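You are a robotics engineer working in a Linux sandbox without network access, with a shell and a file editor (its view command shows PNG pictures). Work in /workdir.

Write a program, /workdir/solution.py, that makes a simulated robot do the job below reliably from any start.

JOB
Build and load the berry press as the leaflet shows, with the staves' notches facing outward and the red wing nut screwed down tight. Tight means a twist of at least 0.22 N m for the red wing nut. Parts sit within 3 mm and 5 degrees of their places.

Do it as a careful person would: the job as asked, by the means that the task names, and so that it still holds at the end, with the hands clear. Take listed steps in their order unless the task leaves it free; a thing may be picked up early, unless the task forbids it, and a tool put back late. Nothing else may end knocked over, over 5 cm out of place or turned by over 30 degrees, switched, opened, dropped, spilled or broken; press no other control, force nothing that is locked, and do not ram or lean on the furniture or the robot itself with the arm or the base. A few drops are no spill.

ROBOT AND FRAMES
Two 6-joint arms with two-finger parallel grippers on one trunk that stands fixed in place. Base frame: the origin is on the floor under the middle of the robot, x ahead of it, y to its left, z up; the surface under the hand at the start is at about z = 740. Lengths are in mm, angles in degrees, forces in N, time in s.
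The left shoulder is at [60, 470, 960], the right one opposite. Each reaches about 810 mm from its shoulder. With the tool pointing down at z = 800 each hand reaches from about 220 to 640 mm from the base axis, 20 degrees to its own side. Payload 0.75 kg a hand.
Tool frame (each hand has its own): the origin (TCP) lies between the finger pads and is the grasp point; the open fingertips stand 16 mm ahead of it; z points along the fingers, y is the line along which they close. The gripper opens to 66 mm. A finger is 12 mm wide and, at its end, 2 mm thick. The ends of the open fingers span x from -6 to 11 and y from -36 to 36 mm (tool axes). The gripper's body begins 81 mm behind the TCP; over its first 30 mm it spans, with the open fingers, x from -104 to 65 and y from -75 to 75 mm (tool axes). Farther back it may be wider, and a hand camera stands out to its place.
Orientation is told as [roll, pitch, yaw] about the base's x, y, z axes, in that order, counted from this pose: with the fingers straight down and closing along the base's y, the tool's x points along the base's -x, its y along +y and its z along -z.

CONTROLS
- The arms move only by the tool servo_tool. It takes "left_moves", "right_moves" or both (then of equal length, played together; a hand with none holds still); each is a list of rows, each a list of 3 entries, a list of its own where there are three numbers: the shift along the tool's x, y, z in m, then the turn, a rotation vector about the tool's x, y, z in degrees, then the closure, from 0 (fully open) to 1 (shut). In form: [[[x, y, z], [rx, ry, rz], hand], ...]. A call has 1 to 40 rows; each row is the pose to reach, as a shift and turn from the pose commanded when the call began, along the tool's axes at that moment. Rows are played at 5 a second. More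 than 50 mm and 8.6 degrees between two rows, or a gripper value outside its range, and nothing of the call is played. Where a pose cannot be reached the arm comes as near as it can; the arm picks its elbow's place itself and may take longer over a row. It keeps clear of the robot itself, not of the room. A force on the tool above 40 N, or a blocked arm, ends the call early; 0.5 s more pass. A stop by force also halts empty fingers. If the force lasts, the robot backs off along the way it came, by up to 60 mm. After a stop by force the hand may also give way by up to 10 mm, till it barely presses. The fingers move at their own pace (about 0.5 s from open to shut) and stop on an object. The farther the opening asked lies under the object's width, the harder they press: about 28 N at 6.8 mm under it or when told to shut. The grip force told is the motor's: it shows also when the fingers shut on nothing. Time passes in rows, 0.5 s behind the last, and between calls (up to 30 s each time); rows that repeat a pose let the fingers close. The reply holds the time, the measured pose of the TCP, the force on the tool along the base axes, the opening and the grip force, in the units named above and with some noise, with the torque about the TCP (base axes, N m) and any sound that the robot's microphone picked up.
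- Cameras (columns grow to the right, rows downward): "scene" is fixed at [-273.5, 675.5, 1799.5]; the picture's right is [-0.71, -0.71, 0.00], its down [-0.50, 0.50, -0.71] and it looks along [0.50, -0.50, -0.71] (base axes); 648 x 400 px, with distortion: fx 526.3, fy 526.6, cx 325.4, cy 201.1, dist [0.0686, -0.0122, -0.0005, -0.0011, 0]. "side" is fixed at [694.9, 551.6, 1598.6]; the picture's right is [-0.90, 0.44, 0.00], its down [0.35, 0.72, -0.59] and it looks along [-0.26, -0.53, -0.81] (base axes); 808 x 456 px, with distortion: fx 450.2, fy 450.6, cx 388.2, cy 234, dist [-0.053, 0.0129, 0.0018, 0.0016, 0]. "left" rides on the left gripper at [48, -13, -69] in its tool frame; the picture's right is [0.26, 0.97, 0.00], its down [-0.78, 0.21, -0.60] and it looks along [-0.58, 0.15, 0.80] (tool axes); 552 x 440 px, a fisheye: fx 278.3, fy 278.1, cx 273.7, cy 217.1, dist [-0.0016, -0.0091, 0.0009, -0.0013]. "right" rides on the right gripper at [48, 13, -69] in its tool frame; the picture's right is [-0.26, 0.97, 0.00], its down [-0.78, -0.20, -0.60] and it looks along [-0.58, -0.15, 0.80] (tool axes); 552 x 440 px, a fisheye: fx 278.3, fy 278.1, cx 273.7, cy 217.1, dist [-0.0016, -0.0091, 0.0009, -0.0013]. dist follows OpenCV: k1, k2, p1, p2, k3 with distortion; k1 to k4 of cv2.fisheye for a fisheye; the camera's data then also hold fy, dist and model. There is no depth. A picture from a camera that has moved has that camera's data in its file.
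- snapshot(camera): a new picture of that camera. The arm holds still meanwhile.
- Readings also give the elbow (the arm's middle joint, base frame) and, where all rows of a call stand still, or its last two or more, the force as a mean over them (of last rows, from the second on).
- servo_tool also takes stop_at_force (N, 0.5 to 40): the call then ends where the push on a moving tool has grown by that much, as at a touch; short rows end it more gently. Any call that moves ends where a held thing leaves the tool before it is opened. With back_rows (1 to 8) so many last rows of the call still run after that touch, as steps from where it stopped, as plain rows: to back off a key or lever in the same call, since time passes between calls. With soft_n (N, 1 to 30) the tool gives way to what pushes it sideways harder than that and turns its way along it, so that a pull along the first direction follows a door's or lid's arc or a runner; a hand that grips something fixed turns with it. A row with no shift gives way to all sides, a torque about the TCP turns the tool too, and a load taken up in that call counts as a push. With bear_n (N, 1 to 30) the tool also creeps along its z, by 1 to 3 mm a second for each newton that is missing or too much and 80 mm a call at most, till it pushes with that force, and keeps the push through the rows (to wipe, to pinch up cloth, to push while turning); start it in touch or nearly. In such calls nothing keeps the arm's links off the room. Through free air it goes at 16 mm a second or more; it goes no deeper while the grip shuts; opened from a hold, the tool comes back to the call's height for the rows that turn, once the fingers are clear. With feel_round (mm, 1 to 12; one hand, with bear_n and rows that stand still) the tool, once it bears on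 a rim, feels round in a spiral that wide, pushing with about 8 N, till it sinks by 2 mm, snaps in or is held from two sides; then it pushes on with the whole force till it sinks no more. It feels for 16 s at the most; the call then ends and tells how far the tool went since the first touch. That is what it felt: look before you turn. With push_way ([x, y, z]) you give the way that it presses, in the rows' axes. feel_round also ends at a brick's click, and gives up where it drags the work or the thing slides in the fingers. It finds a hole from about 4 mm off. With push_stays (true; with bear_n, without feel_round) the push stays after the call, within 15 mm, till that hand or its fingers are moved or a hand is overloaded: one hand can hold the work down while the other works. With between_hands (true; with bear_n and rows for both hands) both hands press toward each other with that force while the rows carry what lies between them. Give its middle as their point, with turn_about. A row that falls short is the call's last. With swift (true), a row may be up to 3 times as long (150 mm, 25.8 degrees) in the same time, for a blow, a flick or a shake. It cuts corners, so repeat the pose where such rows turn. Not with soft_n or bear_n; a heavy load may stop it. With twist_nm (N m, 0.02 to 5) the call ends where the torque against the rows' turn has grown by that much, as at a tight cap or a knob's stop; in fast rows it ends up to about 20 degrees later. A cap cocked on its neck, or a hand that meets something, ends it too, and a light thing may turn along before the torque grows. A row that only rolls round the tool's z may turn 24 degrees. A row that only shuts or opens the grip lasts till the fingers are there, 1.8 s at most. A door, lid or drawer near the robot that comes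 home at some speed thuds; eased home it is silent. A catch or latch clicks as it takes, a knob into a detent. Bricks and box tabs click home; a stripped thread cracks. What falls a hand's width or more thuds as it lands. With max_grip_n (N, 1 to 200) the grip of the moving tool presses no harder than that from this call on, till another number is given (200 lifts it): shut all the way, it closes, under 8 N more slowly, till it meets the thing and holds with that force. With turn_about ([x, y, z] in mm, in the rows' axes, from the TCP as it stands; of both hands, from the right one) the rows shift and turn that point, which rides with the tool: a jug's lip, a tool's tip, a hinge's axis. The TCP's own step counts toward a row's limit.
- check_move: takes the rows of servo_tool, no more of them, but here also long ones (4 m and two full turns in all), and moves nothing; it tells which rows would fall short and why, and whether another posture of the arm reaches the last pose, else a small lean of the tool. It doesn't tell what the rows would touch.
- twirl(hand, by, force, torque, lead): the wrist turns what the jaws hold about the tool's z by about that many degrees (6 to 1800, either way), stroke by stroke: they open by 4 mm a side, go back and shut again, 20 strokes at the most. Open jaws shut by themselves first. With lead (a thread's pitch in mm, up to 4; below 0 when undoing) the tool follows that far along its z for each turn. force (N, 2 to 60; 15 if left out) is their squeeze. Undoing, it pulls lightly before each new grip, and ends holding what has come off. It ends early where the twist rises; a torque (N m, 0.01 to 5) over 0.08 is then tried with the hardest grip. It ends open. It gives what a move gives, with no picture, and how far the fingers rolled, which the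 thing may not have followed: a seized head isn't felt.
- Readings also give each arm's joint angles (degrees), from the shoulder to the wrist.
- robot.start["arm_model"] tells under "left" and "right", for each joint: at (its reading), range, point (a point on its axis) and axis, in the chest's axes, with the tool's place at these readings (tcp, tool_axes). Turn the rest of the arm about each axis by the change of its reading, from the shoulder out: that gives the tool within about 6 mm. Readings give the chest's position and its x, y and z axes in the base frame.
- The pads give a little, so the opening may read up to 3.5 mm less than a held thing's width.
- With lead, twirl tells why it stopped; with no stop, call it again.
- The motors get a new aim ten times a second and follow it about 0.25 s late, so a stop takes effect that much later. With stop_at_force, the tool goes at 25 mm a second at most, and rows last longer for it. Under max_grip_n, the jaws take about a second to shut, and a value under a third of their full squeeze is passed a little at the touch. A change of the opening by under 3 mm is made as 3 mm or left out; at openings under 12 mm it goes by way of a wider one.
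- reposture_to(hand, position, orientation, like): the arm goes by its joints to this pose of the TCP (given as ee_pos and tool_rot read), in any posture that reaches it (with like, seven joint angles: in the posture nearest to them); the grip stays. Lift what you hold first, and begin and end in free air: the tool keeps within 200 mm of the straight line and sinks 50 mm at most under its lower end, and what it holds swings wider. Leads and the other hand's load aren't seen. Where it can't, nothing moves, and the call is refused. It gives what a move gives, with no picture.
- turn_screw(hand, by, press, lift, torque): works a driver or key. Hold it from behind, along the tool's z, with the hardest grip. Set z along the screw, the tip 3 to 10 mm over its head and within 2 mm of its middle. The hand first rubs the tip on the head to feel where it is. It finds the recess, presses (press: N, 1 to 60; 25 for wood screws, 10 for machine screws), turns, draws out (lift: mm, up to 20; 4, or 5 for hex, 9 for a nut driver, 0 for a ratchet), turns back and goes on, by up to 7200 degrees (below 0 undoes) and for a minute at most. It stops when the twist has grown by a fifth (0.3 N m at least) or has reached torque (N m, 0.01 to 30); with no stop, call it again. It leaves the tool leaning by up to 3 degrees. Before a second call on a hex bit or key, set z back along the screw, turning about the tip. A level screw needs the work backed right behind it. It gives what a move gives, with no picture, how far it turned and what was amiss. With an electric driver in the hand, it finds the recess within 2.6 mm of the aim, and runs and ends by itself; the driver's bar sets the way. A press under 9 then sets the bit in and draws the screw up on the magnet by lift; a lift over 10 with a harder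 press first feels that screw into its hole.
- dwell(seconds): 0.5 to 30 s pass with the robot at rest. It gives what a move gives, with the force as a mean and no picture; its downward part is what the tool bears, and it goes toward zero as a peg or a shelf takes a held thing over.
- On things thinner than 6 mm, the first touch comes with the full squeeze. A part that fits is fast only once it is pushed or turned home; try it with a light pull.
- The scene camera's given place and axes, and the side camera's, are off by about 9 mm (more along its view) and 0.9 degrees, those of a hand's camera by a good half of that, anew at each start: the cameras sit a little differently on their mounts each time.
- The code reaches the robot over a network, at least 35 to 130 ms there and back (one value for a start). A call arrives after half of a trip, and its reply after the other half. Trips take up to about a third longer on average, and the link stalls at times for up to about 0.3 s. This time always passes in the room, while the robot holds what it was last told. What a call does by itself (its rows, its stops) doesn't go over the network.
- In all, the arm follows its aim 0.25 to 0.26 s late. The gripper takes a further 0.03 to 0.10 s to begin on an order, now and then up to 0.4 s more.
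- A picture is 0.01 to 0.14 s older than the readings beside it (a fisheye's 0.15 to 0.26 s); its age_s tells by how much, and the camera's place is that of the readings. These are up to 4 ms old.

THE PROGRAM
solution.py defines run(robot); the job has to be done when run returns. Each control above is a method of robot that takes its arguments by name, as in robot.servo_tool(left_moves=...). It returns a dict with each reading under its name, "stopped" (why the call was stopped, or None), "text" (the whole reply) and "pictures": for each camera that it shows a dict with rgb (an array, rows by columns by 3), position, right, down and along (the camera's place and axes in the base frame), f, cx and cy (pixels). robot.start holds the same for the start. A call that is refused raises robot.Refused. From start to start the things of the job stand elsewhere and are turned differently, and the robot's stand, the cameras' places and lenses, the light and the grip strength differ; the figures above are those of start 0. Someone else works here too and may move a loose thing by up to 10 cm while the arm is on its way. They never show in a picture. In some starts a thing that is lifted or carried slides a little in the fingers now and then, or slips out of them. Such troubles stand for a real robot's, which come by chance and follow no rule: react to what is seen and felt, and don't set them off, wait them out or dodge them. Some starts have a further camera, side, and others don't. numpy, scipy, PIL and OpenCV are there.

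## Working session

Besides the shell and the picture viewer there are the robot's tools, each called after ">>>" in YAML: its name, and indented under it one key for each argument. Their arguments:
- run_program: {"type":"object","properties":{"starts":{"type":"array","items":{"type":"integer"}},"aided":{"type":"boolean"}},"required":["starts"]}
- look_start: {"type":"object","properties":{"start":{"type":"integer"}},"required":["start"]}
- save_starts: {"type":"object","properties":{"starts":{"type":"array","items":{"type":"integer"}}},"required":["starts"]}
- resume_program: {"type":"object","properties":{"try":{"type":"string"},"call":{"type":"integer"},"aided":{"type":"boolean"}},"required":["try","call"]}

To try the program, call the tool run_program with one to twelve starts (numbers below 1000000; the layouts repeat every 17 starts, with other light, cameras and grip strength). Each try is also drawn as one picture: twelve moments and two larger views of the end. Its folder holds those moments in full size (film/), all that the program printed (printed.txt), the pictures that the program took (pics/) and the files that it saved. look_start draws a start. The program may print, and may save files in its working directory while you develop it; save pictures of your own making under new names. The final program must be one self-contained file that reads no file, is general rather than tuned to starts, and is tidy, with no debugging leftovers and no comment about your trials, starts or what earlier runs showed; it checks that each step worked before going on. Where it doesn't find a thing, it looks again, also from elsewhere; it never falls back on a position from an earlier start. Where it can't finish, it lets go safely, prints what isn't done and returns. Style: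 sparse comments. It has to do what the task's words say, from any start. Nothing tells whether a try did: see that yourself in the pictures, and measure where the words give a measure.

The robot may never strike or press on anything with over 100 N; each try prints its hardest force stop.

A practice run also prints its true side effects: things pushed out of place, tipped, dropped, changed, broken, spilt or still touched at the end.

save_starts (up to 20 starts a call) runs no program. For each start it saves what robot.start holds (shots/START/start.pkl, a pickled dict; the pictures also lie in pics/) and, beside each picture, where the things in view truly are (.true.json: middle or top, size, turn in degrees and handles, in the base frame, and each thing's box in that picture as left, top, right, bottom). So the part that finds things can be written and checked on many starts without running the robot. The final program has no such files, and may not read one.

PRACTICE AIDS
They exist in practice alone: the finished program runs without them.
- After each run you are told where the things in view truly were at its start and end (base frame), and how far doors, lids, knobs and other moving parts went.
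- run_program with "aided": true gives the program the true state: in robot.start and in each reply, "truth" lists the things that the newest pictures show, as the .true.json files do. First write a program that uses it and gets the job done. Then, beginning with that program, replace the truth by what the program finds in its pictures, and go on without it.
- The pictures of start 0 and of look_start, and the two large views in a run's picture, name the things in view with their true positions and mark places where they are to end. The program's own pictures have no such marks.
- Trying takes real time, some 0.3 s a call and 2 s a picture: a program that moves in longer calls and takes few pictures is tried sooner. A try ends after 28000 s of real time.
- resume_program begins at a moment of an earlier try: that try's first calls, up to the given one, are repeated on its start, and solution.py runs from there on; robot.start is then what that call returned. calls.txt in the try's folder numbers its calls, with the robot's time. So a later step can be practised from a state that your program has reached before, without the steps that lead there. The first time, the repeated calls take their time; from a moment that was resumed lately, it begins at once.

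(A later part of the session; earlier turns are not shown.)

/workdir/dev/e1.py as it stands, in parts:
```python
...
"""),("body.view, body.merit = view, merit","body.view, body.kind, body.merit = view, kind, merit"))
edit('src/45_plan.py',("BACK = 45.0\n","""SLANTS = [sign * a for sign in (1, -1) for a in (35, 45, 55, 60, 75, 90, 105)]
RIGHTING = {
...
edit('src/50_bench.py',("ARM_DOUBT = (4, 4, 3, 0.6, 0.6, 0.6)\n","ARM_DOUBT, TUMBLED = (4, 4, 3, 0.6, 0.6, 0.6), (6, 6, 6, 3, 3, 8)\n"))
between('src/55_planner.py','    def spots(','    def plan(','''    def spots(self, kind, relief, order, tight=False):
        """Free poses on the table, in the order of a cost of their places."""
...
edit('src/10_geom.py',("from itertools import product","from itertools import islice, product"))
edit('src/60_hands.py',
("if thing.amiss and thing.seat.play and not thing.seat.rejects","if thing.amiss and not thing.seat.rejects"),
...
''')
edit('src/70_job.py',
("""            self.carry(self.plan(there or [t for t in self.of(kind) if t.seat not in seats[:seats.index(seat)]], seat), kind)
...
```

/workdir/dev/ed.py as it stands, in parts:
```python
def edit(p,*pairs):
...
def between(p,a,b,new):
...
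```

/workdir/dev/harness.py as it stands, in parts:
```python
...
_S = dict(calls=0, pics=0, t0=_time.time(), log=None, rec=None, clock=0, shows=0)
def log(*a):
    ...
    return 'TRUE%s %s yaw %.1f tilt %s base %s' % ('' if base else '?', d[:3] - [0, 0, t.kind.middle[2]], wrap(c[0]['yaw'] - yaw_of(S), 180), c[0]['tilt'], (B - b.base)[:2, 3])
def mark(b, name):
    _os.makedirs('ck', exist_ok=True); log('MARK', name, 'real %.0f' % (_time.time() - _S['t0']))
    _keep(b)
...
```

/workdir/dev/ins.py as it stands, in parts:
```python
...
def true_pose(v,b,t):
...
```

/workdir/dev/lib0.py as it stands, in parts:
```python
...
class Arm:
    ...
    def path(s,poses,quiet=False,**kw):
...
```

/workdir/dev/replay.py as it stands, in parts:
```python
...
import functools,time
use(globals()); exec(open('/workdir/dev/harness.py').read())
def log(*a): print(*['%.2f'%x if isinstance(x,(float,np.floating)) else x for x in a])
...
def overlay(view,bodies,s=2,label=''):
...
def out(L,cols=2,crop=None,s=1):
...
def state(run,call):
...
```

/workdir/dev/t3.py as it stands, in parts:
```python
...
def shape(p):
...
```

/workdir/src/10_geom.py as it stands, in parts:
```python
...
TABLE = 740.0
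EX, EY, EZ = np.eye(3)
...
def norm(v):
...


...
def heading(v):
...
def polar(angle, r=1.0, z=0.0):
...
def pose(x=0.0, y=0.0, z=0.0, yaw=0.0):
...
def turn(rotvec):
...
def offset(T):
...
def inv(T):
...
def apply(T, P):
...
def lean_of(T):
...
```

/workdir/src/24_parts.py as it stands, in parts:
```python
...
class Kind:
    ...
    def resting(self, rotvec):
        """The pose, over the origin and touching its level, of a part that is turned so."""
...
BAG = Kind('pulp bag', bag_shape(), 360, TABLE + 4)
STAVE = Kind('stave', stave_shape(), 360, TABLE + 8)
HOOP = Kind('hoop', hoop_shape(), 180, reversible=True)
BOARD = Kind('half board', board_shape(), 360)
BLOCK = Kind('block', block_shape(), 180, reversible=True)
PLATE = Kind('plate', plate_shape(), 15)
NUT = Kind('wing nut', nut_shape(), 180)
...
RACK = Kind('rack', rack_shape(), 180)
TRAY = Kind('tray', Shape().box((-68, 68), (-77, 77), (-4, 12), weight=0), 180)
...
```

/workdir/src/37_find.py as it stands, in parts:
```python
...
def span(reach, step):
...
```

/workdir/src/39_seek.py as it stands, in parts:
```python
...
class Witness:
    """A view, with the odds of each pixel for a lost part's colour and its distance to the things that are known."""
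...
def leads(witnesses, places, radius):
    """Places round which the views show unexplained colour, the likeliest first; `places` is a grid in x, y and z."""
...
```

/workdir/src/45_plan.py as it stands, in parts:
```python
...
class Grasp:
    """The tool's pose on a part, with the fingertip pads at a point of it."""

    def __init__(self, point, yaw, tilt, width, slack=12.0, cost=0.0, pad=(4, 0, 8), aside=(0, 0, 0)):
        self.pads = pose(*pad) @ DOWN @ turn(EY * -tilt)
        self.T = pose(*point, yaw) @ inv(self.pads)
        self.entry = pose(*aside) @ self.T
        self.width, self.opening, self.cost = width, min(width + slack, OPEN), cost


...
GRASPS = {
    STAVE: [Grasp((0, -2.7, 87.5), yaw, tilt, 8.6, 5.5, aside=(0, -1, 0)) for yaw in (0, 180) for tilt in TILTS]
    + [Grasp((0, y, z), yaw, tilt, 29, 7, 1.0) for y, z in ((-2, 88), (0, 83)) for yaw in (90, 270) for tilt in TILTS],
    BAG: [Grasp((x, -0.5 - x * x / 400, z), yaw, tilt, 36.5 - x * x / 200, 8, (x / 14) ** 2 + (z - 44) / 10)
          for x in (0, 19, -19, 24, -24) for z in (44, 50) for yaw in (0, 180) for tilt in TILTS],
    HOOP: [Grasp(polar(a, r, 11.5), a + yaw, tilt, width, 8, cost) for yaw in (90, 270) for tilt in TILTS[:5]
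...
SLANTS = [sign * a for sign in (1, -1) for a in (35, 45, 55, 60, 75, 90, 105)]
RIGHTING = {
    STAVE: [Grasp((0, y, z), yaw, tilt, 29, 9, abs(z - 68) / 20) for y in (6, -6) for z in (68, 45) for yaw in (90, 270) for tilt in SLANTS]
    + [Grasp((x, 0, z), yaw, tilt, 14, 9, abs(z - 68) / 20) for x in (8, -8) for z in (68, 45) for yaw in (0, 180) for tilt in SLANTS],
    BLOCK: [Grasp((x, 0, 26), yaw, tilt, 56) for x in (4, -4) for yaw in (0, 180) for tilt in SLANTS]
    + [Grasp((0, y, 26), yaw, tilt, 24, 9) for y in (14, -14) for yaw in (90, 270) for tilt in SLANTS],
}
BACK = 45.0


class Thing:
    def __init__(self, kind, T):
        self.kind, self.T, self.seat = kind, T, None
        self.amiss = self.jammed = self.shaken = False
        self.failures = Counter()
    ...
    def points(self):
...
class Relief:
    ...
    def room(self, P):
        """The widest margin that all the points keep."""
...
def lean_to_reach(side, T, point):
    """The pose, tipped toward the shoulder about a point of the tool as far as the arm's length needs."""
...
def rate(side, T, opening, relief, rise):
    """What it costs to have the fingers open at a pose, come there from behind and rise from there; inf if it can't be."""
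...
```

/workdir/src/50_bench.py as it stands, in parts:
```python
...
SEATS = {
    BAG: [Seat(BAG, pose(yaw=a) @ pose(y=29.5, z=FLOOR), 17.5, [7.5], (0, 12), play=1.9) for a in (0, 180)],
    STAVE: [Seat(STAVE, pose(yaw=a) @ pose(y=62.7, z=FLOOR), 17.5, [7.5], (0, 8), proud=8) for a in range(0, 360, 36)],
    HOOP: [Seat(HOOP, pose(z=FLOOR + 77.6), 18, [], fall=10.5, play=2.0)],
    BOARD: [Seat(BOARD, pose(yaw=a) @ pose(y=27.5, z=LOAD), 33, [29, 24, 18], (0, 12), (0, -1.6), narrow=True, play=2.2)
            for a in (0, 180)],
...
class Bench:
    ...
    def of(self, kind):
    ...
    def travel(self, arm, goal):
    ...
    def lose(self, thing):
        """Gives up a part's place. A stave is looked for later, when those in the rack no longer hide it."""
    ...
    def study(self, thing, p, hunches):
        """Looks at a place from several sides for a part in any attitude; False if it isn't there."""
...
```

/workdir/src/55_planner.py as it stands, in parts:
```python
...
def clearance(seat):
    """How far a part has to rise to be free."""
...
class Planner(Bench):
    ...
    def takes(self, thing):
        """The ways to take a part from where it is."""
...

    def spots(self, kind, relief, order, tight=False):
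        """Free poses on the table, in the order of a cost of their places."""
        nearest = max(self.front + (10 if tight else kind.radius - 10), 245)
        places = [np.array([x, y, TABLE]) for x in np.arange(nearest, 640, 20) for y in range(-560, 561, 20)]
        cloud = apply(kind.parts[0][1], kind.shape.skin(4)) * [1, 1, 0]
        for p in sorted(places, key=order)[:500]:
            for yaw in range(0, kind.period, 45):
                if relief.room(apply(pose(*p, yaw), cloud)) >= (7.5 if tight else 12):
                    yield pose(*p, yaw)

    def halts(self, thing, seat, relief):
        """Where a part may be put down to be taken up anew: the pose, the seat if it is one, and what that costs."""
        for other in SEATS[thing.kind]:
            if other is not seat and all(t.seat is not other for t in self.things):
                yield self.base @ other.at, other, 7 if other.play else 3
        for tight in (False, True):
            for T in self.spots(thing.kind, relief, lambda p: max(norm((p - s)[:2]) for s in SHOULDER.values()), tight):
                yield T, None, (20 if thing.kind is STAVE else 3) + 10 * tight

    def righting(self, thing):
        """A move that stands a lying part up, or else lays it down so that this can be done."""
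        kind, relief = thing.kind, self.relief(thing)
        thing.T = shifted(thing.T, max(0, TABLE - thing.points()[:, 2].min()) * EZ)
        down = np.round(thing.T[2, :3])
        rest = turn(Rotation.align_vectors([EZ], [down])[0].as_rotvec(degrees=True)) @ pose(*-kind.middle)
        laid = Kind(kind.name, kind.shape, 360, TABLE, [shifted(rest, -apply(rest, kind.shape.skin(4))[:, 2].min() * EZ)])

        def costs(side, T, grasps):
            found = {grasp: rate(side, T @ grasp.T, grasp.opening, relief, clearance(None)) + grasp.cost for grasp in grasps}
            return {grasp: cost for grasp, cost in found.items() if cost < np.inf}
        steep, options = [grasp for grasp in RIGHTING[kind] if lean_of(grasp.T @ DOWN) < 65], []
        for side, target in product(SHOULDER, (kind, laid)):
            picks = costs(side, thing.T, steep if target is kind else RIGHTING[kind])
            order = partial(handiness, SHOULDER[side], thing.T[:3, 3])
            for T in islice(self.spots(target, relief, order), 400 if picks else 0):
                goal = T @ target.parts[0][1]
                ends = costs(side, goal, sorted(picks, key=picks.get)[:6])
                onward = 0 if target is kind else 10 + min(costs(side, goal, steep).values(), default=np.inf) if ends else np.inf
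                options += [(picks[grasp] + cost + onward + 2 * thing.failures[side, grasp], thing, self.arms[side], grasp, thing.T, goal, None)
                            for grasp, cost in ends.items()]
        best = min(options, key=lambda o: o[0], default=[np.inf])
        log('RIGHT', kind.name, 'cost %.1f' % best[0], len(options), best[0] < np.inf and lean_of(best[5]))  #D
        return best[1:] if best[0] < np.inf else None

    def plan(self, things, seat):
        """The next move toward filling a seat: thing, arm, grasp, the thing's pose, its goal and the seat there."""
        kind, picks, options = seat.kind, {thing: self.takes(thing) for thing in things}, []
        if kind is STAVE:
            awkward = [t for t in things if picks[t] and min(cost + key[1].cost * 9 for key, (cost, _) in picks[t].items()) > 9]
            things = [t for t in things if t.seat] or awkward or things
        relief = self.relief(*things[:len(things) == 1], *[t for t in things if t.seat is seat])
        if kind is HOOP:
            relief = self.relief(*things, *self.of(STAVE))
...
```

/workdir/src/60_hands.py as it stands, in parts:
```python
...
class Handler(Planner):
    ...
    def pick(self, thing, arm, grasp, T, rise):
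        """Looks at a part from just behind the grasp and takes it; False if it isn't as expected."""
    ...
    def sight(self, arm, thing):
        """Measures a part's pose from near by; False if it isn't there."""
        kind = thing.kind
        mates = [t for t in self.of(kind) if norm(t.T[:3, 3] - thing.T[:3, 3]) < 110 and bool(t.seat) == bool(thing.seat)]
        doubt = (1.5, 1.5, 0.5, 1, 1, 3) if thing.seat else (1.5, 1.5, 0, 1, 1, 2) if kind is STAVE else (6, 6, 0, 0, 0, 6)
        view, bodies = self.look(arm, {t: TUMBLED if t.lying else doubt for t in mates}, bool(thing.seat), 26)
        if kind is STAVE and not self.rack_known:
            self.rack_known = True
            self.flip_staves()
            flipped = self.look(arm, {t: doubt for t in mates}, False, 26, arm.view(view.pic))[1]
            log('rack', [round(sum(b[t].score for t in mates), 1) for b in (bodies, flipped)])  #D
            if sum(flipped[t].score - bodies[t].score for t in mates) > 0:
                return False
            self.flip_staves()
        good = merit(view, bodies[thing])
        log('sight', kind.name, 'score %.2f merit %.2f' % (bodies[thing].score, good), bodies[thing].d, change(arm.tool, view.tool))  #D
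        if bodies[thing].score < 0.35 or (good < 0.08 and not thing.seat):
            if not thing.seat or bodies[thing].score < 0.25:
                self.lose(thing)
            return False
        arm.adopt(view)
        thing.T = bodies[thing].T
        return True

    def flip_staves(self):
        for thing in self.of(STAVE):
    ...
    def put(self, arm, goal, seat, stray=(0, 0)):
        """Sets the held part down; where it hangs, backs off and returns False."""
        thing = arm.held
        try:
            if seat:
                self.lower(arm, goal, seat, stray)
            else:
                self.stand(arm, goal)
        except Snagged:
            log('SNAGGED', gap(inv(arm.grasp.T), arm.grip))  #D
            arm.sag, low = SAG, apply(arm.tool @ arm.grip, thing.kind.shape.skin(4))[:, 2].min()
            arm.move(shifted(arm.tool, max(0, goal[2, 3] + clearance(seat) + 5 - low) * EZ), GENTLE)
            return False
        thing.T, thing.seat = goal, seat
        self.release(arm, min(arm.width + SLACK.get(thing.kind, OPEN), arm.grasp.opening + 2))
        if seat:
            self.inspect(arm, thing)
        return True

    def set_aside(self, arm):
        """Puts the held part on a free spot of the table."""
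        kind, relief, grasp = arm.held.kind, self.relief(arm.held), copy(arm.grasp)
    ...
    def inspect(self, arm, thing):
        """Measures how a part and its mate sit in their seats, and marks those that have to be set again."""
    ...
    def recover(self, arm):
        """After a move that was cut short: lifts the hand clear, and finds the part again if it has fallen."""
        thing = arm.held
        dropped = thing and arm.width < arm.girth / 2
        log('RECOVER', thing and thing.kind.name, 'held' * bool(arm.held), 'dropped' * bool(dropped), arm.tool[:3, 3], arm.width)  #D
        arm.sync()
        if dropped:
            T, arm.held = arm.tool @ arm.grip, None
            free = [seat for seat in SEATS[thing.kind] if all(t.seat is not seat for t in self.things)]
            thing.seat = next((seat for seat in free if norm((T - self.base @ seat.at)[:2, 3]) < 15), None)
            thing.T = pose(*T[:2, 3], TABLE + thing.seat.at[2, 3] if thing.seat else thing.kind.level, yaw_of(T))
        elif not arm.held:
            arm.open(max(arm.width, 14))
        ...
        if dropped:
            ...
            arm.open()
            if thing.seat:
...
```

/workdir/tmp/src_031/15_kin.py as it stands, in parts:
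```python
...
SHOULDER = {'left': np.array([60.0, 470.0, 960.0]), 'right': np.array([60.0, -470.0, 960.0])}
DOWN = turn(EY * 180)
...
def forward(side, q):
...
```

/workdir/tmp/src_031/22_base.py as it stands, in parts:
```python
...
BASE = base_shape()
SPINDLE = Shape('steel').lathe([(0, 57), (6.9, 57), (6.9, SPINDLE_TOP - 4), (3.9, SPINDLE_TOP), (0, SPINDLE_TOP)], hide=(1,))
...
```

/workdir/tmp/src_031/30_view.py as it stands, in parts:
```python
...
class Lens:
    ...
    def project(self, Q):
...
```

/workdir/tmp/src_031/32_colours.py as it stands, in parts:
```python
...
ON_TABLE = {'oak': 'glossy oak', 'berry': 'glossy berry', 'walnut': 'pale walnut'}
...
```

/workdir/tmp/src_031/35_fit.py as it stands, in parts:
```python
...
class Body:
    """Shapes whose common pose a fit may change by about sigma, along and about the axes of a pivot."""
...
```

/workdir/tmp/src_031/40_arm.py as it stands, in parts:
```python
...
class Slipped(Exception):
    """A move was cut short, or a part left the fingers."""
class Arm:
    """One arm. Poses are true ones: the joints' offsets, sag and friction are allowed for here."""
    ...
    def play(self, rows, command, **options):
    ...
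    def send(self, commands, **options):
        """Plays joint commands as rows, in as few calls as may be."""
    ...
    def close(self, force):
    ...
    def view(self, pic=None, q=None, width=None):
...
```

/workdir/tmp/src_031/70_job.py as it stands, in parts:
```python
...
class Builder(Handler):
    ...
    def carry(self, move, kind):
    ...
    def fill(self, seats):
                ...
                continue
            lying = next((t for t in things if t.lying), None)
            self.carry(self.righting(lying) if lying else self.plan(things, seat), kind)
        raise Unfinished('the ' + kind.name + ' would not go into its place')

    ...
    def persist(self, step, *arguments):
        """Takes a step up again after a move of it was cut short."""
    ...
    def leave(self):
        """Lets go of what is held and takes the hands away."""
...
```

```bash
cd /workdir && cat > /tmp/e3.py <<'EOF'
import sys; sys.path.insert(0,'/workdir/dev')
from ed import *
edit('src/45_plan.py',
 ("pad=(4, 0, 8), aside=(0, 0, 0)):","pad=(4, 0, 8), aside=(0, 0, 0), roll=0):"),
 ("self.T = pose(*point, yaw) @ inv(self.pads)","self.T = pose(*point, yaw) @ turn(EX * roll) @ inv(self.pads)"),
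 ("for tilt in SLANTS],\n}\nBACK","""for tilt in SLANTS],
    BOARD: [Grasp(polar(a, r, 6.9) - 26.5 * EY, a + roll, tilt, 13.7, 12, roll=roll)
            for a, r in ((90, 46.5), (65, 45), (115, 45), (40, 45), (140, 45)) for roll in (90, -90) for tilt in span(45, 15)],
    NUT: [Grasp((0, 0, 12), yaw, tilt, 33.2, 16) for yaw in (0, 180) for tilt in SLANTS + [120, -120, 130, -130, 140, -140]]
    + [Grasp((0, y, 12.4), 90 * np.sign(y) + roll, tilt, 24.8, 12, roll=roll) for y in (10, -10) for roll in (90, -90) for tilt in span(45, 15)],
}
TIPPING = {  # turns from which a part falls onto its foot
    BOARD: [a * EX for a in (30, 45, 55)],
    NUT: [a * EX for a in (36, -36, 42, -42)] + [a * EY for a in (40, -40, 60, -60, 76, -76)],
}
BACK"""),
)
between('src/55_planner.py','    def spots(self','    def halts(','''    def spots(self, kind, relief, order, tight=False, rest=None):
        """Free poses on the table, in the order of a cost of their places."""
        nearest = max(self.front + (10 if tight else kind.radius - 10), 245)
        places = [np.array([x, y, TABLE]) for x in np.arange(nearest, 640, 20) for y in range(-560, 561, 20)]
        period, rest, skin = kind.period if rest is None else 360, np.eye(4) if rest is None else rest, kind.shape.skin(4)
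        cloud = np.vstack([skin, apply(rest, skin)]) * [1, 1, 0]
        for p in sorted(places, key=order)[:500]:
            for yaw in range(0, period, 45):
                if relief.room(apply(pose(*p, yaw), cloud)) >= (7.5 if tight else 12):
                    yield pose(*p, yaw) @ rest

''')
between('src/55_planner.py','    def righting(self','    def plan(','''    def righting(self, thing):
        """A move that gets a fallen part onto its foot, or else lays it down so that this can be done."""
        kind, relief, grasps = thing.kind, self.relief(thing), GRASPS[thing.kind] + RIGHTING.get(thing.kind, [])
        rests = [(kind.resting(way), norm(way) / 30) for way in [np.zeros(3)] + TIPPING.get(kind, [])]
        if kind in (STAVE, BLOCK):
            rests.append((max((kind.resting(90 * axis) for axis in (EX, -EX, EY, -EY)), key=lambda R: R[2, :3] @ thing.T[2, :3]), None))

        def costs(side, T, grasps):
            found = {grasp: rate(side, T @ grasp.T, grasp.opening, relief, clearance(None)) + grasp.cost for grasp in grasps}
            return {grasp: cost for grasp, cost in found.items() if cost < np.inf}
        steep, options = [grasp for grasp in RIGHTING.get(kind, []) if lean_of(grasp.T @ DOWN) < 58], []
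        for side in SHOULDER:
            picks = {grasp: cost + 2 * thing.failures[side, grasp] for grasp, cost in costs(side, thing.T, grasps).items()}
            for rest, extra in rests:
                leans = {grasp: lean_of(rest @ grasp.T @ DOWN) for grasp in picks}
                usable = sorted((g for g in picks if leans[g] < 62), key=lambda g: picks[g] + (leans[g] / 30) ** 2)[:8]
                order = partial(handiness, SHOULDER[side], thing.T[:3, 3])
                for goal in islice(self.spots(kind, relief, order, rest=rest), 400 if usable else 0):
                    ends = costs(side, goal, usable)
                    onward = 10 + min(costs(side, goal, steep).values(), default=np.inf) if ends and extra is None else extra
                    options += [(picks[grasp] + cost + onward, thing, self.arms[side], grasp, thing.T, goal, None) for grasp, cost in ends.items()]
        best = min(options, key=lambda o: o[0], default=[np.inf])
        log('RIGHT', kind.name, 'cost %.1f' % best[0], len(options), best[0] < np.inf and lean_of(best[5]))  #D
        return best[1:] if best[0] < np.inf else None

''')
edit('src/60_hands.py',
 ("TUMBLED if t.lying else doubt","TUMBLED if t.tumbled else doubt"),
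 ("        thing.T = bodies[thing].T\n        return True\n\n    def flip_staves","        thing.T, thing.shaken = bodies[thing].T, False\n        return True\n\n    def flip_staves"),
 ("            self.inspect(arm, thing)\n        return True\n","            self.inspect(arm, thing)\n        elif thing.tumbled and thing.kind in TIPPING:\n            self.lose(thing)\n        return True\n"),
 ("            T, arm.held = arm.tool @ arm.grip, None\n","            T, arm.held, thing.shaken = arm.tool @ arm.grip, None, True\n"),
)
edit('src/70_job.py',
 ("""            lying = next((t for t in things if t.lying), None)
            self.carry(self.righting(lying) if lying else self.plan(things, seat), kind)
""","""            fallen = next((t for t in things if t.tumbled), None)
            move = self.plan([fallen] if fallen else things, seat) if not fallen or lean_of(fallen.T) < 30 else None
            self.carry(move or (fallen and self.righting(fallen)), kind)
"""),
)
edit('dev/harness.py',("def mark(b, name):","""def true_pose(kind, T):
    tr = _S.get('truth') or []; tr = tr.get('things', tr) if isinstance(tr, dict) else tr; p = apply(T, kind.middle)
    c = sorted([x for x in tr if x['name'].split()[-1] == kind.name.split()[-1]], key=lambda x: norm(x['centre'] - p))
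    return 'TRUE %s tilt %s' % (p - c[0]['centre'], c[0]['tilt']) if c else ''
def mark(b, name):"""))
EOF
python3 /tmp/e3.py; cat > dev/drop.py <<'EOF'

# dev: lets parts fall on purpose
_D = dict(n=0, due=0, rng=None, on=True)
_pick, _send = Handler.pick, Arm.send
def _dpick(self, thing, arm, grasp, T, rise):
    fresh = thing.kind is STAVE and not thing.tumbled and thing.T[2, 3] > TABLE + 5 and not thing.seat
    ok = _pick(self, thing, arm, grasp, T, rise)
    if ok and fresh:
        _D['n'] += 1
        if _D['n'] in (2, 5, 8): _D['due'] = int(_D['rng'].integers(3, 14))
    return ok
def _dsend(self, commands, **options):
    if _D['due'] and self.held and len(commands) > 10:
        r, _D['due'] = min(_D['due'], len(commands) - 3), 0
        poses = [forward(self.side, q) for q in [self.command] + commands[:r + 2]]
        steps = [offset(inv(poses[0]) @ T) for T in poses[1:]]
        self.play([[(d[:3] / 1000).tolist(), d[3:].tolist(), 1.0 if i < r - 1 else max(0, 1 - (self.width + 12) / 66)] for i, d in enumerate(steps)], commands[r + 1])
        self.close(200); log('TESTDROP', r)
        raise Slipped('the held thing left the tool')
    return _send(self, commands, **options)
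Handler.pick, Arm.send = _dpick, _dsend
def _trial(self, thing):
    rng, kind = _D['rng'], thing.kind
    for _ in range(3):
        picks = self.takes(thing); side, grasp = min(picks, key=lambda k: picks[k][0] + k[1].cost); arm = self.arms[side]
        if self.pick(thing, arm, grasp, picks[side, grasp][1], 20): break
    else: return 'no pick'
    try:
        goal = lean_to_reach(side, pose(*self.base[:2, 3], 1010, heading(self.base[:3, 3] - SHOULDER[side])) @ DOWN, np.zeros(3))
        if kind in (BOARD, NUT, BLOCK) and rng.random() < 0.75:
            for T in islice(self.spots(kind, self.relief(thing), partial(handiness, SHOULDER[side], thing.T[:3, 3])), 0, 400, 7):
                G = pose(*T[:2, 3], rng.uniform(860, 930), rng.uniform(0, 360)) @ turn(polar(rng.uniform(0, 360), rng.uniform(70, 120))) @ inv(arm.grip)
                if lean_of(G @ DOWN) < 64 and rate(side, G, 66, self.relief(thing), 20) < 12: break
            else: G = None
            if G is not None:
                self.travel(arm, G); arm.closure = 0; arm.send([arm.command] * 4); arm.close(200); log('TESTDROP tilted'); raise Slipped('x')
        _D['due'] = int(rng.integers(4, 15)); self.travel(arm, goal); _D['due'] = 0
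        arm.closure = 0; arm.send([arm.command] * 4); arm.close(200); raise Slipped('x')
    except Slipped: self.recover(arm)
    first = lean_of(thing.T)
    for n in range(5):
        if not thing.tumbled: break
        self.carry(self.righting(thing), kind)
    return 'lean %.0f -> %.0f moves %d' % (first, lean_of(thing.T), n)
def _build(self):
    self.persist(self.survey); _D['rng'] = np.random.default_rng(int(abs(self.base[0, 3]) * 100))
    def guard(name, f, *a):
        try: r = f(*a)
        except Exception as e:
            r = 'FAIL %r' % e; log(_tb.format_exc()) if not isinstance(e, Unfinished) else 0
            if self.busy.held: self.leave()
        log('RESULT', name, r); print(name[:5], r, end='; ')
    if STAVES: self.persist(self.draw_base); guard('staves', self.persist, self.fill, SEATS[STAVE])
    for kind, i in TRIALS:
        if self.of(kind): guard(kind.name, _trial, self, self.of(kind)[0])
STAVES, TRIALS = True, [(BOARD, 0), (BOARD, 1), (BLOCK, 0), (BLOCK, 1), (NUT, 0), (NUT, 0), (PLATE, 0), (HOOP, 0), (BAG, 0)]
Builder.build = _build
EOF
python3 build.py dev/drop.py && python3 dev/names.py; cat > dev/sk3.py <<'EOF'
"""sk3.py RUN KIND x y far-calls / near-calls : leads and study offline"""
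from replay import *
run,kind=sys.argv[1],globals()[sys.argv[2]]; p=np.array([float(sys.argv[3]),float(sys.argv[4]),740]); a=sys.argv[5:]; far=list(map(int,a[:a.index('/')])); near=list(map(int,a[a.index('/')+1:]))
b=state(run,(far+near)[0]); b.fixtures=[f for f in b.fixtures if f.kind in (RACK,TRAY)]
K=[apply(b.base, np.vstack([BASE.skin(1.5), SPINDLE.skin(1.5)]))]+[t.points() for t in b.things+b.fixtures]
def wit(c,col): return Witness(state(run,c).arm.view(),col,K)
if far:
    W=[wit(c,kind.shape.colour) for c in far]; print([h.round() for h in leads(W,b.places(p,200),kind.radius)][:8])
    p=next(leads(W,b.places(p,200),kind.radius),p)
if near:
    it=iter(near); b.vantages=lambda p:(state(run,near[0]).arm,near); b.witness=lambda arm,c,col: wit(c,col)
    th=Thing(kind,None); t0=time.time(); ok=b.study(th,p,[]); print(ok,time.time()-t0)
    L=[]
    for c in near:
        w=wit(c,ON_TABLE.get(kind.shape.colour,kind.shape.colour)); v=w.view; q=apply(th.T,kind.middle) if ok else p
        a=overlay(v,[Body(kind.parts,th.T)] if ok else [],s=1); o=np.dstack([cv2.resize(np.clip(128+w.odds*160,0,255).astype(np.uint8),tuple(v.lens.size))[::-1,::-1]]*3)
        cc=(v.lens.size-v.project(q)).astype(int); r=int(max(60,kind.radius*1.7*278/norm(q-w.eye))); f=lambda a: cv2.resize(np.pad(a,((300,300),(300,300),(0,0)))[cc[1]+300-r:cc[1]+300+r,cc[0]+300-r:cc[0]+300+r],(200,200))
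        L.append(np.vstack([f(a),f(o)]))
    out(L,6)
EOF
cd dev; python3 sk3.py 031_start72 STAVE 555 456 355 357 / ; python3 sk3.py 031_start74 BOARD 438 182 484 486 488 / ; python3 sk3.py 030_start68 STAVE 457 104 91 / 93 95 97 100 | cut -c1-150;  python3 sk3.py 031_start72 STAVE 563 465 / 486 488 490 492 494| cut -c1-150
```

```text
2442 lines
undefined ['.__dict__', '.passed']
unused ['persistent_id', 'persistent_load', 'reducer_override']
[array([547., 454., 765.])]
[array([514., 180., 746.]), array([550., 132., 746.]), array([574., 192., 746.]), array([514., 240., 765.]), array([514., 384., 755.]), array([514., 300., 765.]), array([460., 210., 746.]), array([478., 132., 746.])]
[array([407., 150., 746.]), array([557., 270., 755.])]
  fit 0.79 0.56 847.60 [398.3 156.  754.9] [-1.  -0.2  0. ] [0.9 0.8 0.8 0.7]
  fit 0.63 0.53 888.90 [399.  155.5 754.2] [ 1. -0. -0.] [0.7 0.6 0.6 0.6]
  fit 0.60 0.54 838.53 [399.4 157.2 756. ] [-1.   0.   0.1] [0.6 0.6 0.6 0.5]
  fit 0.66 0.52 797.90 [397.6 156.8 753.7] [ 1.   0.2 -0. ] [0.7 0.6 0.6 0.8]
  fit 0.52 0.36 798.47 [396.8 153.8 752.2] [-0.2  1.  -0.1] [0.5 0.4 0.7 0.4]
  fit 0.50 0.46 873.16 [398.6 153.2 752. ] [ 0.4 -0.9 -0. ] [0.6 0.3 0.7 0.4]
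  fit 0.53 0.45 895.69 [397.7 152.9 751.3] [-0.4 -0.9  0. ] [0.6 0.5 0.6 0.4]
  fit 0.47 0.46 872.79 [399.7 154.4 754.6] [0.4 0.9 0.1] [0.5 0.4 0.6 0.3]
  fit 0.54 0.30 664.08 [398.8 154.  751.6] [-0.4 -0.9 -0. ] [0.7 0.5 0.6 0.1]
study stave [407. 150. 746.] 4 0.79 0.56 847.60 [397.5 156.3 750.2] lean 92 
True 3.1498348712921143
  fit 0.50 0.12 793.39 [544.7 457.4 786.6] [ 0.  -0.2 -1. ] [0.7 0.6 0.6 0.3 0.3]
  fit 0.52 0.10 789.31 [546.  457.6 788.9] [ 0.   0.2 -1. ] [0.7 0.6 0.6 0.5 0.3]
  fit 0.50 0.09 763.02 [545.6 458.1 790.1] [-0.   0.2  1. ] [0.7 0.5 0.7 0.4 0.2]
  fit 0.55 0.10 728.19 [544.2 458.5 790.3] [-0.  -0.2  1. ] [0.7 0.6 0.8 0.4 0.2]
  fit 0.37 0.05 828.74 [545.1 456.9 786.4] [-0.1  0.2  1. ] [0.6 0.5 0.4 0.2 0.2]
  fit 0.36 0.04 814.26 [546.4 456.7 791.9] [ 0.2 -0.2  1. ] [0.6 0.5 0.4 0.2 0.2]
  fit 0.32 0.07 884.96 [544.2 455.5 790.7] [ 0.2  0.2 -1. ] [0.5 0.5 0.3 0.1 0.2]
  fit 0.32 0.06 889.35 [544.2 461.  787.4] [-0.2 -0.2 -1. ] [0.6 0.4 0.3 0.2 0.2]
  fit 0.24 0.06 775.56 [548.9 454.2 785.7] [-0.5 -0.2 -0.8] [0.3 0.2 0.3 0.3 0.2]
study stave [563. 465. 740.] 5 0.55 0.10 728.19 [542.  459.9 790.7] lean 13 
True 3.2417140007019043
```

View /workdir/tmp/a.png

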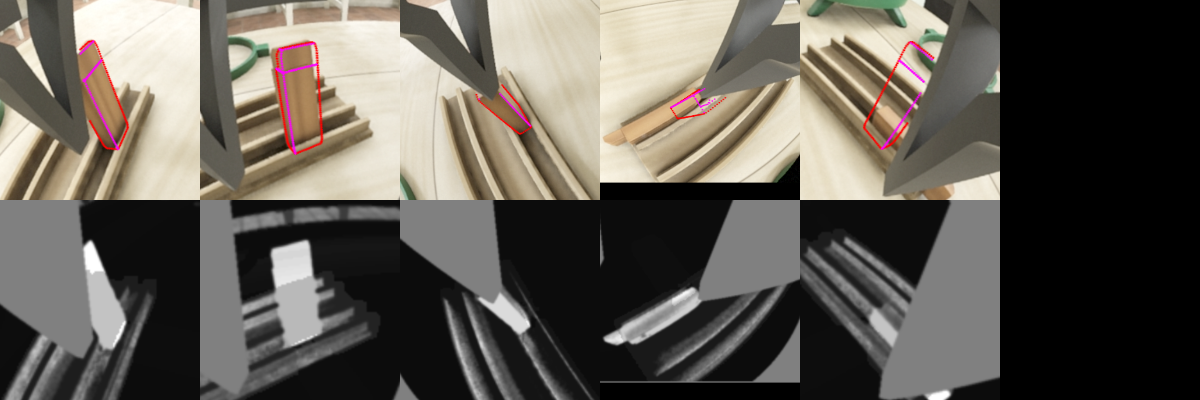

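>>> run_program:
  starts: [100,101,103,105,106,108]
  aided: true

```text
start 100: the program ran to its end; ended at 1203 s after 715 calls; force stops 0; side effects: bp bag1 was dropped, not set down; bp hoop was dropped, not set down; bp nut was dropped, not set down; picture: runs/032_start100/film.png
truly, at the start (base frame, mm): press base middle [403.0, 82.0, 848.0], turned -97.0 degrees; oak stave middle [558.0, 468.0, 795.0], turned -100.0 degrees; oak stave middle [551.0, 424.0, 795.0], turned -100.0 degrees; oak stave middle [543.0, 381.0, 795.0], turned -100.0 degrees; oak stave middle [536.0, 338.0, 795.0], turned -100.0 degrees; oak stave middle [529.0, 294.0, 795.0], turned -100.0 degrees; oak stave middle [617.0, 458.0, 795.0], turned -100.0 degrees; oak stave middle [610.0, 414.0, 795.0], turned -100.0 degrees; oak stave middle [603.0, 371.0, 795.0], turned -100.0 degrees; oak stave middle [595.0, 328.0, 795.0], turned -100.0 degrees; oak stave middle [588.0, 284.0, 795.0], turned -100.0 degrees; green hoop middle [348.0, 427.0, 748.0], turned -87.0 degrees; pulp bag middle [399.0, -123.0, 775.0], turned -93.0 degrees; half board middle [286.0, -281.0, 760.0], turned -82.0 degrees; press block middle [652.0, -106.0, 758.0], turned -173.0 degrees; pulp bag middle [329.0, -120.0, 775.0], turned 87.0 degrees
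truly, at the end (base frame, mm): press base middle [380.0, 102.0, 848.0], turned -97.0 degrees; oak stave middle [477.0, 426.0, 747.0], turned 86.0 degrees; oak stave middle [401.0, 39.0, 838.0], turned 12.0 degrees; oak stave middle [484.0, 386.0, 747.0], turned -96.0 degrees; oak stave middle [451.0, 94.0, 838.0], turned 83.0 degrees; oak stave middle [435.0, 59.0, 838.0], turned 47.0 degrees; oak stave middle [363.0, 43.0, 838.0], turned -25.0 degrees; oak stave middle [579.0, 319.0, 762.0], turned 178.0 degrees; oak stave middle [620.0, 369.0, 796.0], turned -92.0 degrees; oak stave middle [322.0, -48.0, 760.0], turned -108.0 degrees; oak stave middle [612.0, 191.0, 747.0], turned 168.0 degrees; green hoop middle [402.0, 295.0, 748.0], turned 138.0 degrees; pulp bag middle [400.0, -123.0, 775.0], turned -93.0 degrees; half board middle [332.0, -162.0, 764.0], turned -115.0 degrees; press block middle [592.0, -32.0, 758.0], turned -141.0 degrees; pulp bag middle [344.0, -21.0, 771.0], turned -15.0 degrees
stave FAIL Unfinished('no way was found to move the stave'); half  lean 0 -> 0 moves 0; half  lean 0 -> 0 moves 0; block lean 0 -> 0 moves 0; block lean 0 -> 0 moves 0; wing  lean 0 -> 0 moves 0; wing  lean 91 -> 0 moves 1; plate lean 0 -> 0 moves 0; hoop lean 26 -> 0 moves 1; pulp  FAIL Unfinished('no way was found to move the pulp bag'); Not done: seating the pulp bag, seating the stave, seating the hoop, seating the half board, seating the block, seating the plate, seating the wing nut, tightening the wing nut

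start 101: the program ran to its end; ended at 1575 s after 890 calls; force stops 0; side effects: none; picture: runs/032_start101/film.png
truly, at the start (base frame, mm): press base middle [341.0, -31.0, 848.0], turned -89.0 degrees; oak stave middle [484.0, 341.0, 795.0], turned -122.0 degrees; oak stave middle [461.0, 304.0, 795.0], turned -122.0 degrees; oak stave middle [437.0, 266.0, 795.0], turned -122.0 degrees; oak stave middle [414.0, 229.0, 795.0], turned -122.0 degrees; oak stave middle [391.0, 191.0, 795.0], turned -122.0 degrees; oak stave middle [535.0, 310.0, 795.0], turned -122.0 degrees; oak stave middle [512.0, 272.0, 795.0], turned -122.0 degrees; oak stave middle [489.0, 235.0, 795.0], turned -122.0 degrees; oak stave middle [466.0, 197.0, 795.0], turned -122.0 degrees; oak stave middle [442.0, 160.0, 795.0], turned -122.0 degrees; green hoop middle [247.0, 248.0, 748.0], turned -104.0 degrees; pulp bag middle [299.0, -260.0, 775.0], turned -93.0 degrees; half board middle [238.0, -477.0, 760.0], turned -73.0 degrees; press block middle [443.0, -427.0, 758.0], turned 111.0 degrees; pulp bag middle [229.0, -256.0, 775.0], turned 87.0 degrees
truly, at the end (base frame, mm): press base middle [290.0, 40.0, 848.0], turned -89.0 degrees; oak stave middle [319.0, -20.0, 838.0], turned 19.0 degrees; oak stave middle [452.0, 360.0, 751.0], turned 147.0 degrees; oak stave middle [247.0, 76.0, 838.0], turned -125.0 degrees; oak stave middle [349.0, 78.0, 838.0], turned 127.0 degrees; oak stave middle [350.0, 4.0, 838.0], turned 56.0 degrees; oak stave middle [362.0, 41.0, 838.0], turned 92.0 degrees; oak stave middle [317.0, 100.0, 838.0], turned 163.0 degrees; oak stave middle [235.0, 39.0, 838.0], turned -89.0 degrees; oak stave middle [248.0, 2.0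, 838.0], turned -53.0 degrees; oak stave middle [280.0, -21.0, 838.0], turned -16.0 degrees; green hoop middle [297.0, 325.0, 748.0], turned -74.0 degrees; pulp bag middle [299.0, -260.0, 775.0], turned -93.0 degrees; half board middle [443.0, -155.0, 760.0], turned -94.0 degrees; press block middle [472.0, -373.0, 758.0], turned -134.0 degrees; pulp bag middle [375.0, -223.0, 760.0], turned -35.0 degrees
stave FAIL Unfinished('no way was found to move the stave'); half  lean 0 -> 0 moves 0; half  lean 6 -> 0 moves 1; block lean 73 -> 0 moves 1; block FAIL Unfinished('no way was found to move the block'); wing  lean 0 -> 0 moves 0; wing  lean 91 -> 0 moves 1; plate lean 0 -> 0 moves 0; hoop lean 27 -> 0 moves 1; pulp  FAIL Unfinished('no way was found to move the pulp bag'); Not done: seating the pulp bag, seating the stave, seating the hoop, seating the half board, seating the block, seating the plate, seating the wing nut, tightening the wing nut

start 103: the program ran to its end; ended at 1387 s after 781 calls; force stops 0; side effects: none; picture: runs/032_start103/film.png
truly, at the start (base frame, mm): press base middle [545.0, 54.0, 848.0], turned -100.0 degrees; oak stave middle [613.0, 442.0, 795.0], turned -110.0 degrees; oak stave middle [598.0, 400.0, 795.0], turned -110.0 degrees; oak stave middle [583.0, 359.0, 795.0], turned -110.0 degrees; oak stave middle [569.0, 317.0, 795.0], turned -110.0 degrees; oak stave middle [554.0, 276.0, 795.0], turned -110.0 degrees; oak stave middle [669.0, 421.0, 795.0], turned -110.0 degrees; oak stave middle [655.0, 380.0, 795.0], turned -110.0 degrees; oak stave middle [640.0, 339.0, 795.0], turned -110.0 degrees; oak stave middle [625.0, 297.0, 795.0], turned -110.0 degrees; oak stave middle [610.0,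 256.0, 795.0], turned -110.0 degrees; green hoop middle [414.0, 346.0, 748.0], turned 104.0 degrees; pulp bag middle [446.0, -154.0, 775.0], turned -82.0 degrees; half board middle [366.0, -307.0, 760.0], turned -89.0 degrees; press block middle [603.0, -326.0, 758.0], turned 108.0 degrees; pulp bag middle [377.0, -164.0, 775.0], turned 98.0 degrees
truly, at the end (base frame, mm): press base middle [397.0, 134.0, 848.0], turned -99.0 degrees; oak stave middle [397.0, 195.0, 837.0], turned -171.0 degrees; oak stave middle [349.0, 105.0, 838.0], turned -62.0 degrees; oak stave middle [556.0, 283.0, 762.0], turned -42.0 degrees; oak stave middle [435.0, 189.0, 837.0], turned 152.0 degrees; oak stave middle [377.0, 77.0, 837.0], turned -27.0 degrees; oak stave middle [593.0, 290.0, 762.0], turned -51.0 degrees; oak stave middle [415.0, 70.0, 838.0], turned 9.0 degrees; oak stave middle [468.0, 123.0, 837.0], turned 81.0 degrees; oak stave middle [462.0, 161.0, 837.0], turned 117.0 degrees; oak stave middle [450.0, 88.0, 837.0], turned 45.0 degrees; green hoop middle [502.0, 543.0, 748.0], turned -90.0 degrees; pulp bag middle [446.0, -154.0, 775.0], turned -82.0 degrees; half board middle [545.0, -498.0, 760.0], turned 46.0 degrees; press block middle [603.0, -326.0, 758.0], turned 108.0 degrees; pulp bag middle [490.0, -12.0, 759.0], turned 95.0 degrees
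stave FAIL Unfinished('no way was found to move the stave'); half  lean 131 -> 0 moves 1; half  lean 7 -> 0 moves 1; block lean 0 -> 0 moves 0; block FAIL ValueError('min() iterable argument is empty'); wing  lean 84 -> 0 moves 1; wing  FAIL Unfinished('no way was found to move the wing nut'); plate lean 0 -> 0 moves 0; hoop lean 68 -> 0 moves 1; pulp  FAIL Unfinished('no way was found to move the pulp bag'); Not done: seating the pulp bag, seating the stave, seating the hoop, seating the half board, seating the block, seating the plate, seating the wing nut, tightening the wing nut

start 105: the program ran to its end; ended at 1433 s after 794 calls; force stops 0; side effects: none; picture: runs/032_start105/film.png
truly, at the start (base frame, mm): press base middle [378.0, -57.0, 848.0], turned -89.0 degrees; oak stave middle [531.0, 282.0, 795.0], turned -90.0 degrees; oak stave middle [531.0, 238.0, 795.0], turned -90.0 degrees; oak stave middle [531.0, 194.0, 795.0], turned -90.0 degrees; oak stave middle [531.0, 150.0, 795.0], turned -90.0 degrees; oak stave middle [531.0, 106.0, 795.0], turned -90.0 degrees; oak stave middle [591.0, 282.0, 795.0], turned -90.0 degrees; oak stave middle [591.0, 238.0, 795.0], turned -90.0 degrees; oak stave middle [591.0, 194.0, 795.0], turned -90.0 degrees; oak stave middle [591.0, 150.0, 795.0], turned -90.0 degrees; oak stave middle [591.0, 106.0, 795.0], turned -90.0 degrees; green hoop middle [372.0, 237.0, 748.0], turned -99.0 degrees; pulp bag middle [423.0, -265.0, 775.0], turned -85.0 degrees; half board middle [264.0, -538.0, 760.0], turned 87.0 degrees; press block middle [590.0, -11.0, 758.0], turned 23.0 degrees; pulp bag middle [353.0, -271.0, 775.0], turned 95.0 degrees
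truly, at the end (base frame, mm): press base middle [302.0, 42.0, 848.0], turned -88.0 degrees; oak stave middle [332.0, -16.0, 837.0], turned 20.0 degrees; oak stave middle [490.0, 273.0, 747.0], turned -179.0 degrees; oak stave middle [535.0, 253.0, 762.0], turned -152.0 degrees; oak stave middle [293.0, -18.0, 837.0], turned -16.0 degrees; oak stave middle [373.0, 45.0, 837.0], turned 92.0 degrees; oak stave middle [362.0, 7.0, 837.0], turned 56.0 degrees; oak stave middle [325.0, 33.0, 813.0], turned -115.0 degrees; oak stave middle [261.0, 4.0, 838.0], turned -52.0 degrees; oak stave middle [351.0, 241.0, 788.0], turned 45.0 degrees; oak stave middle [247.0, 40.0, 838.0], turned -88.0 degrees; green hoop middle [488.0, 539.0, 748.0], turned 0.0 degrees; pulp bag middle [423.0, -265.0, 775.0], turned -85.0 degrees; half board middle [264.0, -538.0, 760.0], turned 87.0 degrees; press block middle [441.0, -377.0, 758.0], turned -90.0 degrees; pulp bag middle [437.0, -80.0, 759.0], turned 22.0 degrees
stave FAIL Unfinished('the arm was stopped: out of reach'); half  lean 24 -> 0 moves 1; half  FAIL ValueError('min() iterable argument is empty'); block lean 0 -> 0 moves 0; block lean 90 -> 0 moves 1; wing  lean 0 -> 0 moves 0; wing  lean 0 -> 0 moves 0; plate lean 0 -> 0 moves 0; hoop lean 30 -> 0 moves 1; pulp  FAIL Unfinished('no way was found to move the pulp bag'); Not done: seating the pulp bag, seating the stave, seating the hoop, seating the half board, seating the block, seating the plate, seating the wing nut, tightening the wing nut

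start 106: the program ran to its end; ended at 1529 s after 872 calls; force stops 0; side effects: none; picture: runs/032_start106/film.png
truly, at the start (base frame, mm): press base middle [475.0, 123.0, 848.0], turned -82.0 degrees; oak stave middle [488.0, 487.0, 795.0], turned -75.0 degrees; oak stave middle [499.0, 445.0, 795.0], turned -75.0 degrees; oak stave middle [511.0, 402.0, 795.0], turned -75.0 degrees; oak stave middle [522.0, 360.0, 795.0], turned -75.0 degrees; oak stave middle [533.0, 317.0, 795.0], turned -75.0 degrees; oak stave middle [546.0, 503.0, 795.0], turned -75.0 degrees; oak stave middle [557.0, 460.0, 795.0], turned -75.0 degrees; oak stave middle [568.0, 418.0, 795.0], turned -75.0 degrees; oak stave middle [580.0, 375.0, 795.0], turned -75.0 degrees; oak stave middle [591.0, 333.0, 795.0], turned -75.0 degrees; green hoop middle [347.0, 362.0, 748.0], turned -93.0 degrees; pulp bag middle [401.0, -84.0, 775.0], turned -80.0 degrees; half board middle [383.0, -263.0, 760.0], turned 153.0 degrees; press block middle [551.0, -87.0, 758.0], turned 150.0 degrees; pulp bag middle [332.0, -97.0, 775.0], turned 100.0 degrees
truly, at the end (base frame, mm): press base middle [430.0, 156.0, 848.0], turned -82.0 degrees; oak stave middle [562.0, 367.0, 762.0], turned -167.0 degrees; oak stave middle [444.0, 276.0, 747.0], turned 111.0 degrees; oak stave middle [376.0, 148.0, 838.0], turned -82.0 degrees; oak stave middle [427.0, 94.0, 838.0], turned -10.0 degrees; oak stave middle [494.0, 127.0, 838.0], turned 62.0 degrees; oak stave middle [501.0, 165.0, 838.0], turned 98.0 degrees; oak stave middle [484.0, 200.0, 837.0], turned 134.0 degrees; oak stave middle [450.0, 219.0, 837.0], turned 170.0 degrees; oak stave middle [393.0, 113.0,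 838.0], turned -46.0 degrees; oak stave middle [466.0, 100.0, 838.0], turned 26.0 degrees; green hoop middle [383.0, 540.0, 748.0], turned -90.0 degrees; pulp bag middle [401.0, -84.0, 775.0], turned -81.0 degrees; half board middle [395.0, -276.0, 760.0], turned -178.0 degrees; press block middle [261.0, -326.0, 758.0], turned -83.0 degrees; pulp bag middle [354.0, -82.0, 778.0], turned 99.0 degrees
stave FAIL Unfinished('no way was found to move the stave'); half  lean 14 -> 0 moves 1; half  lean 90 -> 0 moves 1; block lean 0 -> 0 moves 0; block lean 86 -> 0 moves 1; wing  lean 0 -> 0 moves 0; wing  FAIL ValueError('min() iterable argument is empty'); plate FAIL Unfinished('no way was found to move the plate'); hoop lean 27 -> 0 moves 1; pulp  FAIL Unfinished('no way was found to move the pulp bag'); Not done: seating the pulp bag, seating the stave, seating the hoop, seating the half board, seating the block, seating the plate, seating the wing nut, tightening the wing nut

start 108: the program ran to its end; ended at 1745 s after 920 calls; force stops 3, the hardest at 49 N; side effects: none; picture: runs/032_start108/film.png
truly, at the start (base frame, mm): press base middle [411.0, 52.0, 848.0], turned -108.0 degrees; oak stave middle [501.0, 445.0, 795.0], turned -94.0 degrees; oak stave middle [498.0, 401.0, 795.0], turned -94.0 degrees; oak stave middle [496.0, 358.0, 795.0], turned -94.0 degrees; oak stave middle [493.0, 314.0, 795.0], turned -94.0 degrees; oak stave middle [490.0, 270.0, 795.0], turned -94.0 degrees; oak stave middle [561.0, 442.0, 795.0], turned -94.0 degrees; oak stave middle [558.0, 398.0, 795.0], turned -94.0 degrees; oak stave middle [555.0, 354.0, 795.0], turned -94.0 degrees; oak stave middle [553.0, 310.0, 795.0], turned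 -94.0 degrees; oak stave middle [550.0, 266.0, 795.0], turned -94.0 degrees; green hoop middle [351.0, 320.0, 748.0], turned -107.0 degrees; pulp bag middle [337.0, -167.0, 775.0], turned -87.0 degrees; half board middle [494.0, -262.0, 760.0], turned -176.0 degrees; press block middle [496.0, -126.0, 758.0], turned -130.0 degrees; pulp bag middle [267.0, -171.0, 775.0], turned 93.0 degrees
truly, at the end (base frame, mm): 
stave None; half  FAIL Unfinished('no way was found to move the half board'); half  lean 22 -> 0 moves 1; block FAIL Unfinished('no way was found to move the block'); block lean 0 -> 0 moves 0; wing  lean 0 -> 0 moves 0; wing  lean 12 -> 0 moves 1; plate lean 0 -> 0 moves 0; hoop lean 67 -> 0 moves 1; pulp  lean 0 -> 0 moves 0; Not done: seating the pulp bag, seating the hoop, seating the half board, seating the block, seating the plate, seating the wing nut, tightening the wing nut
```

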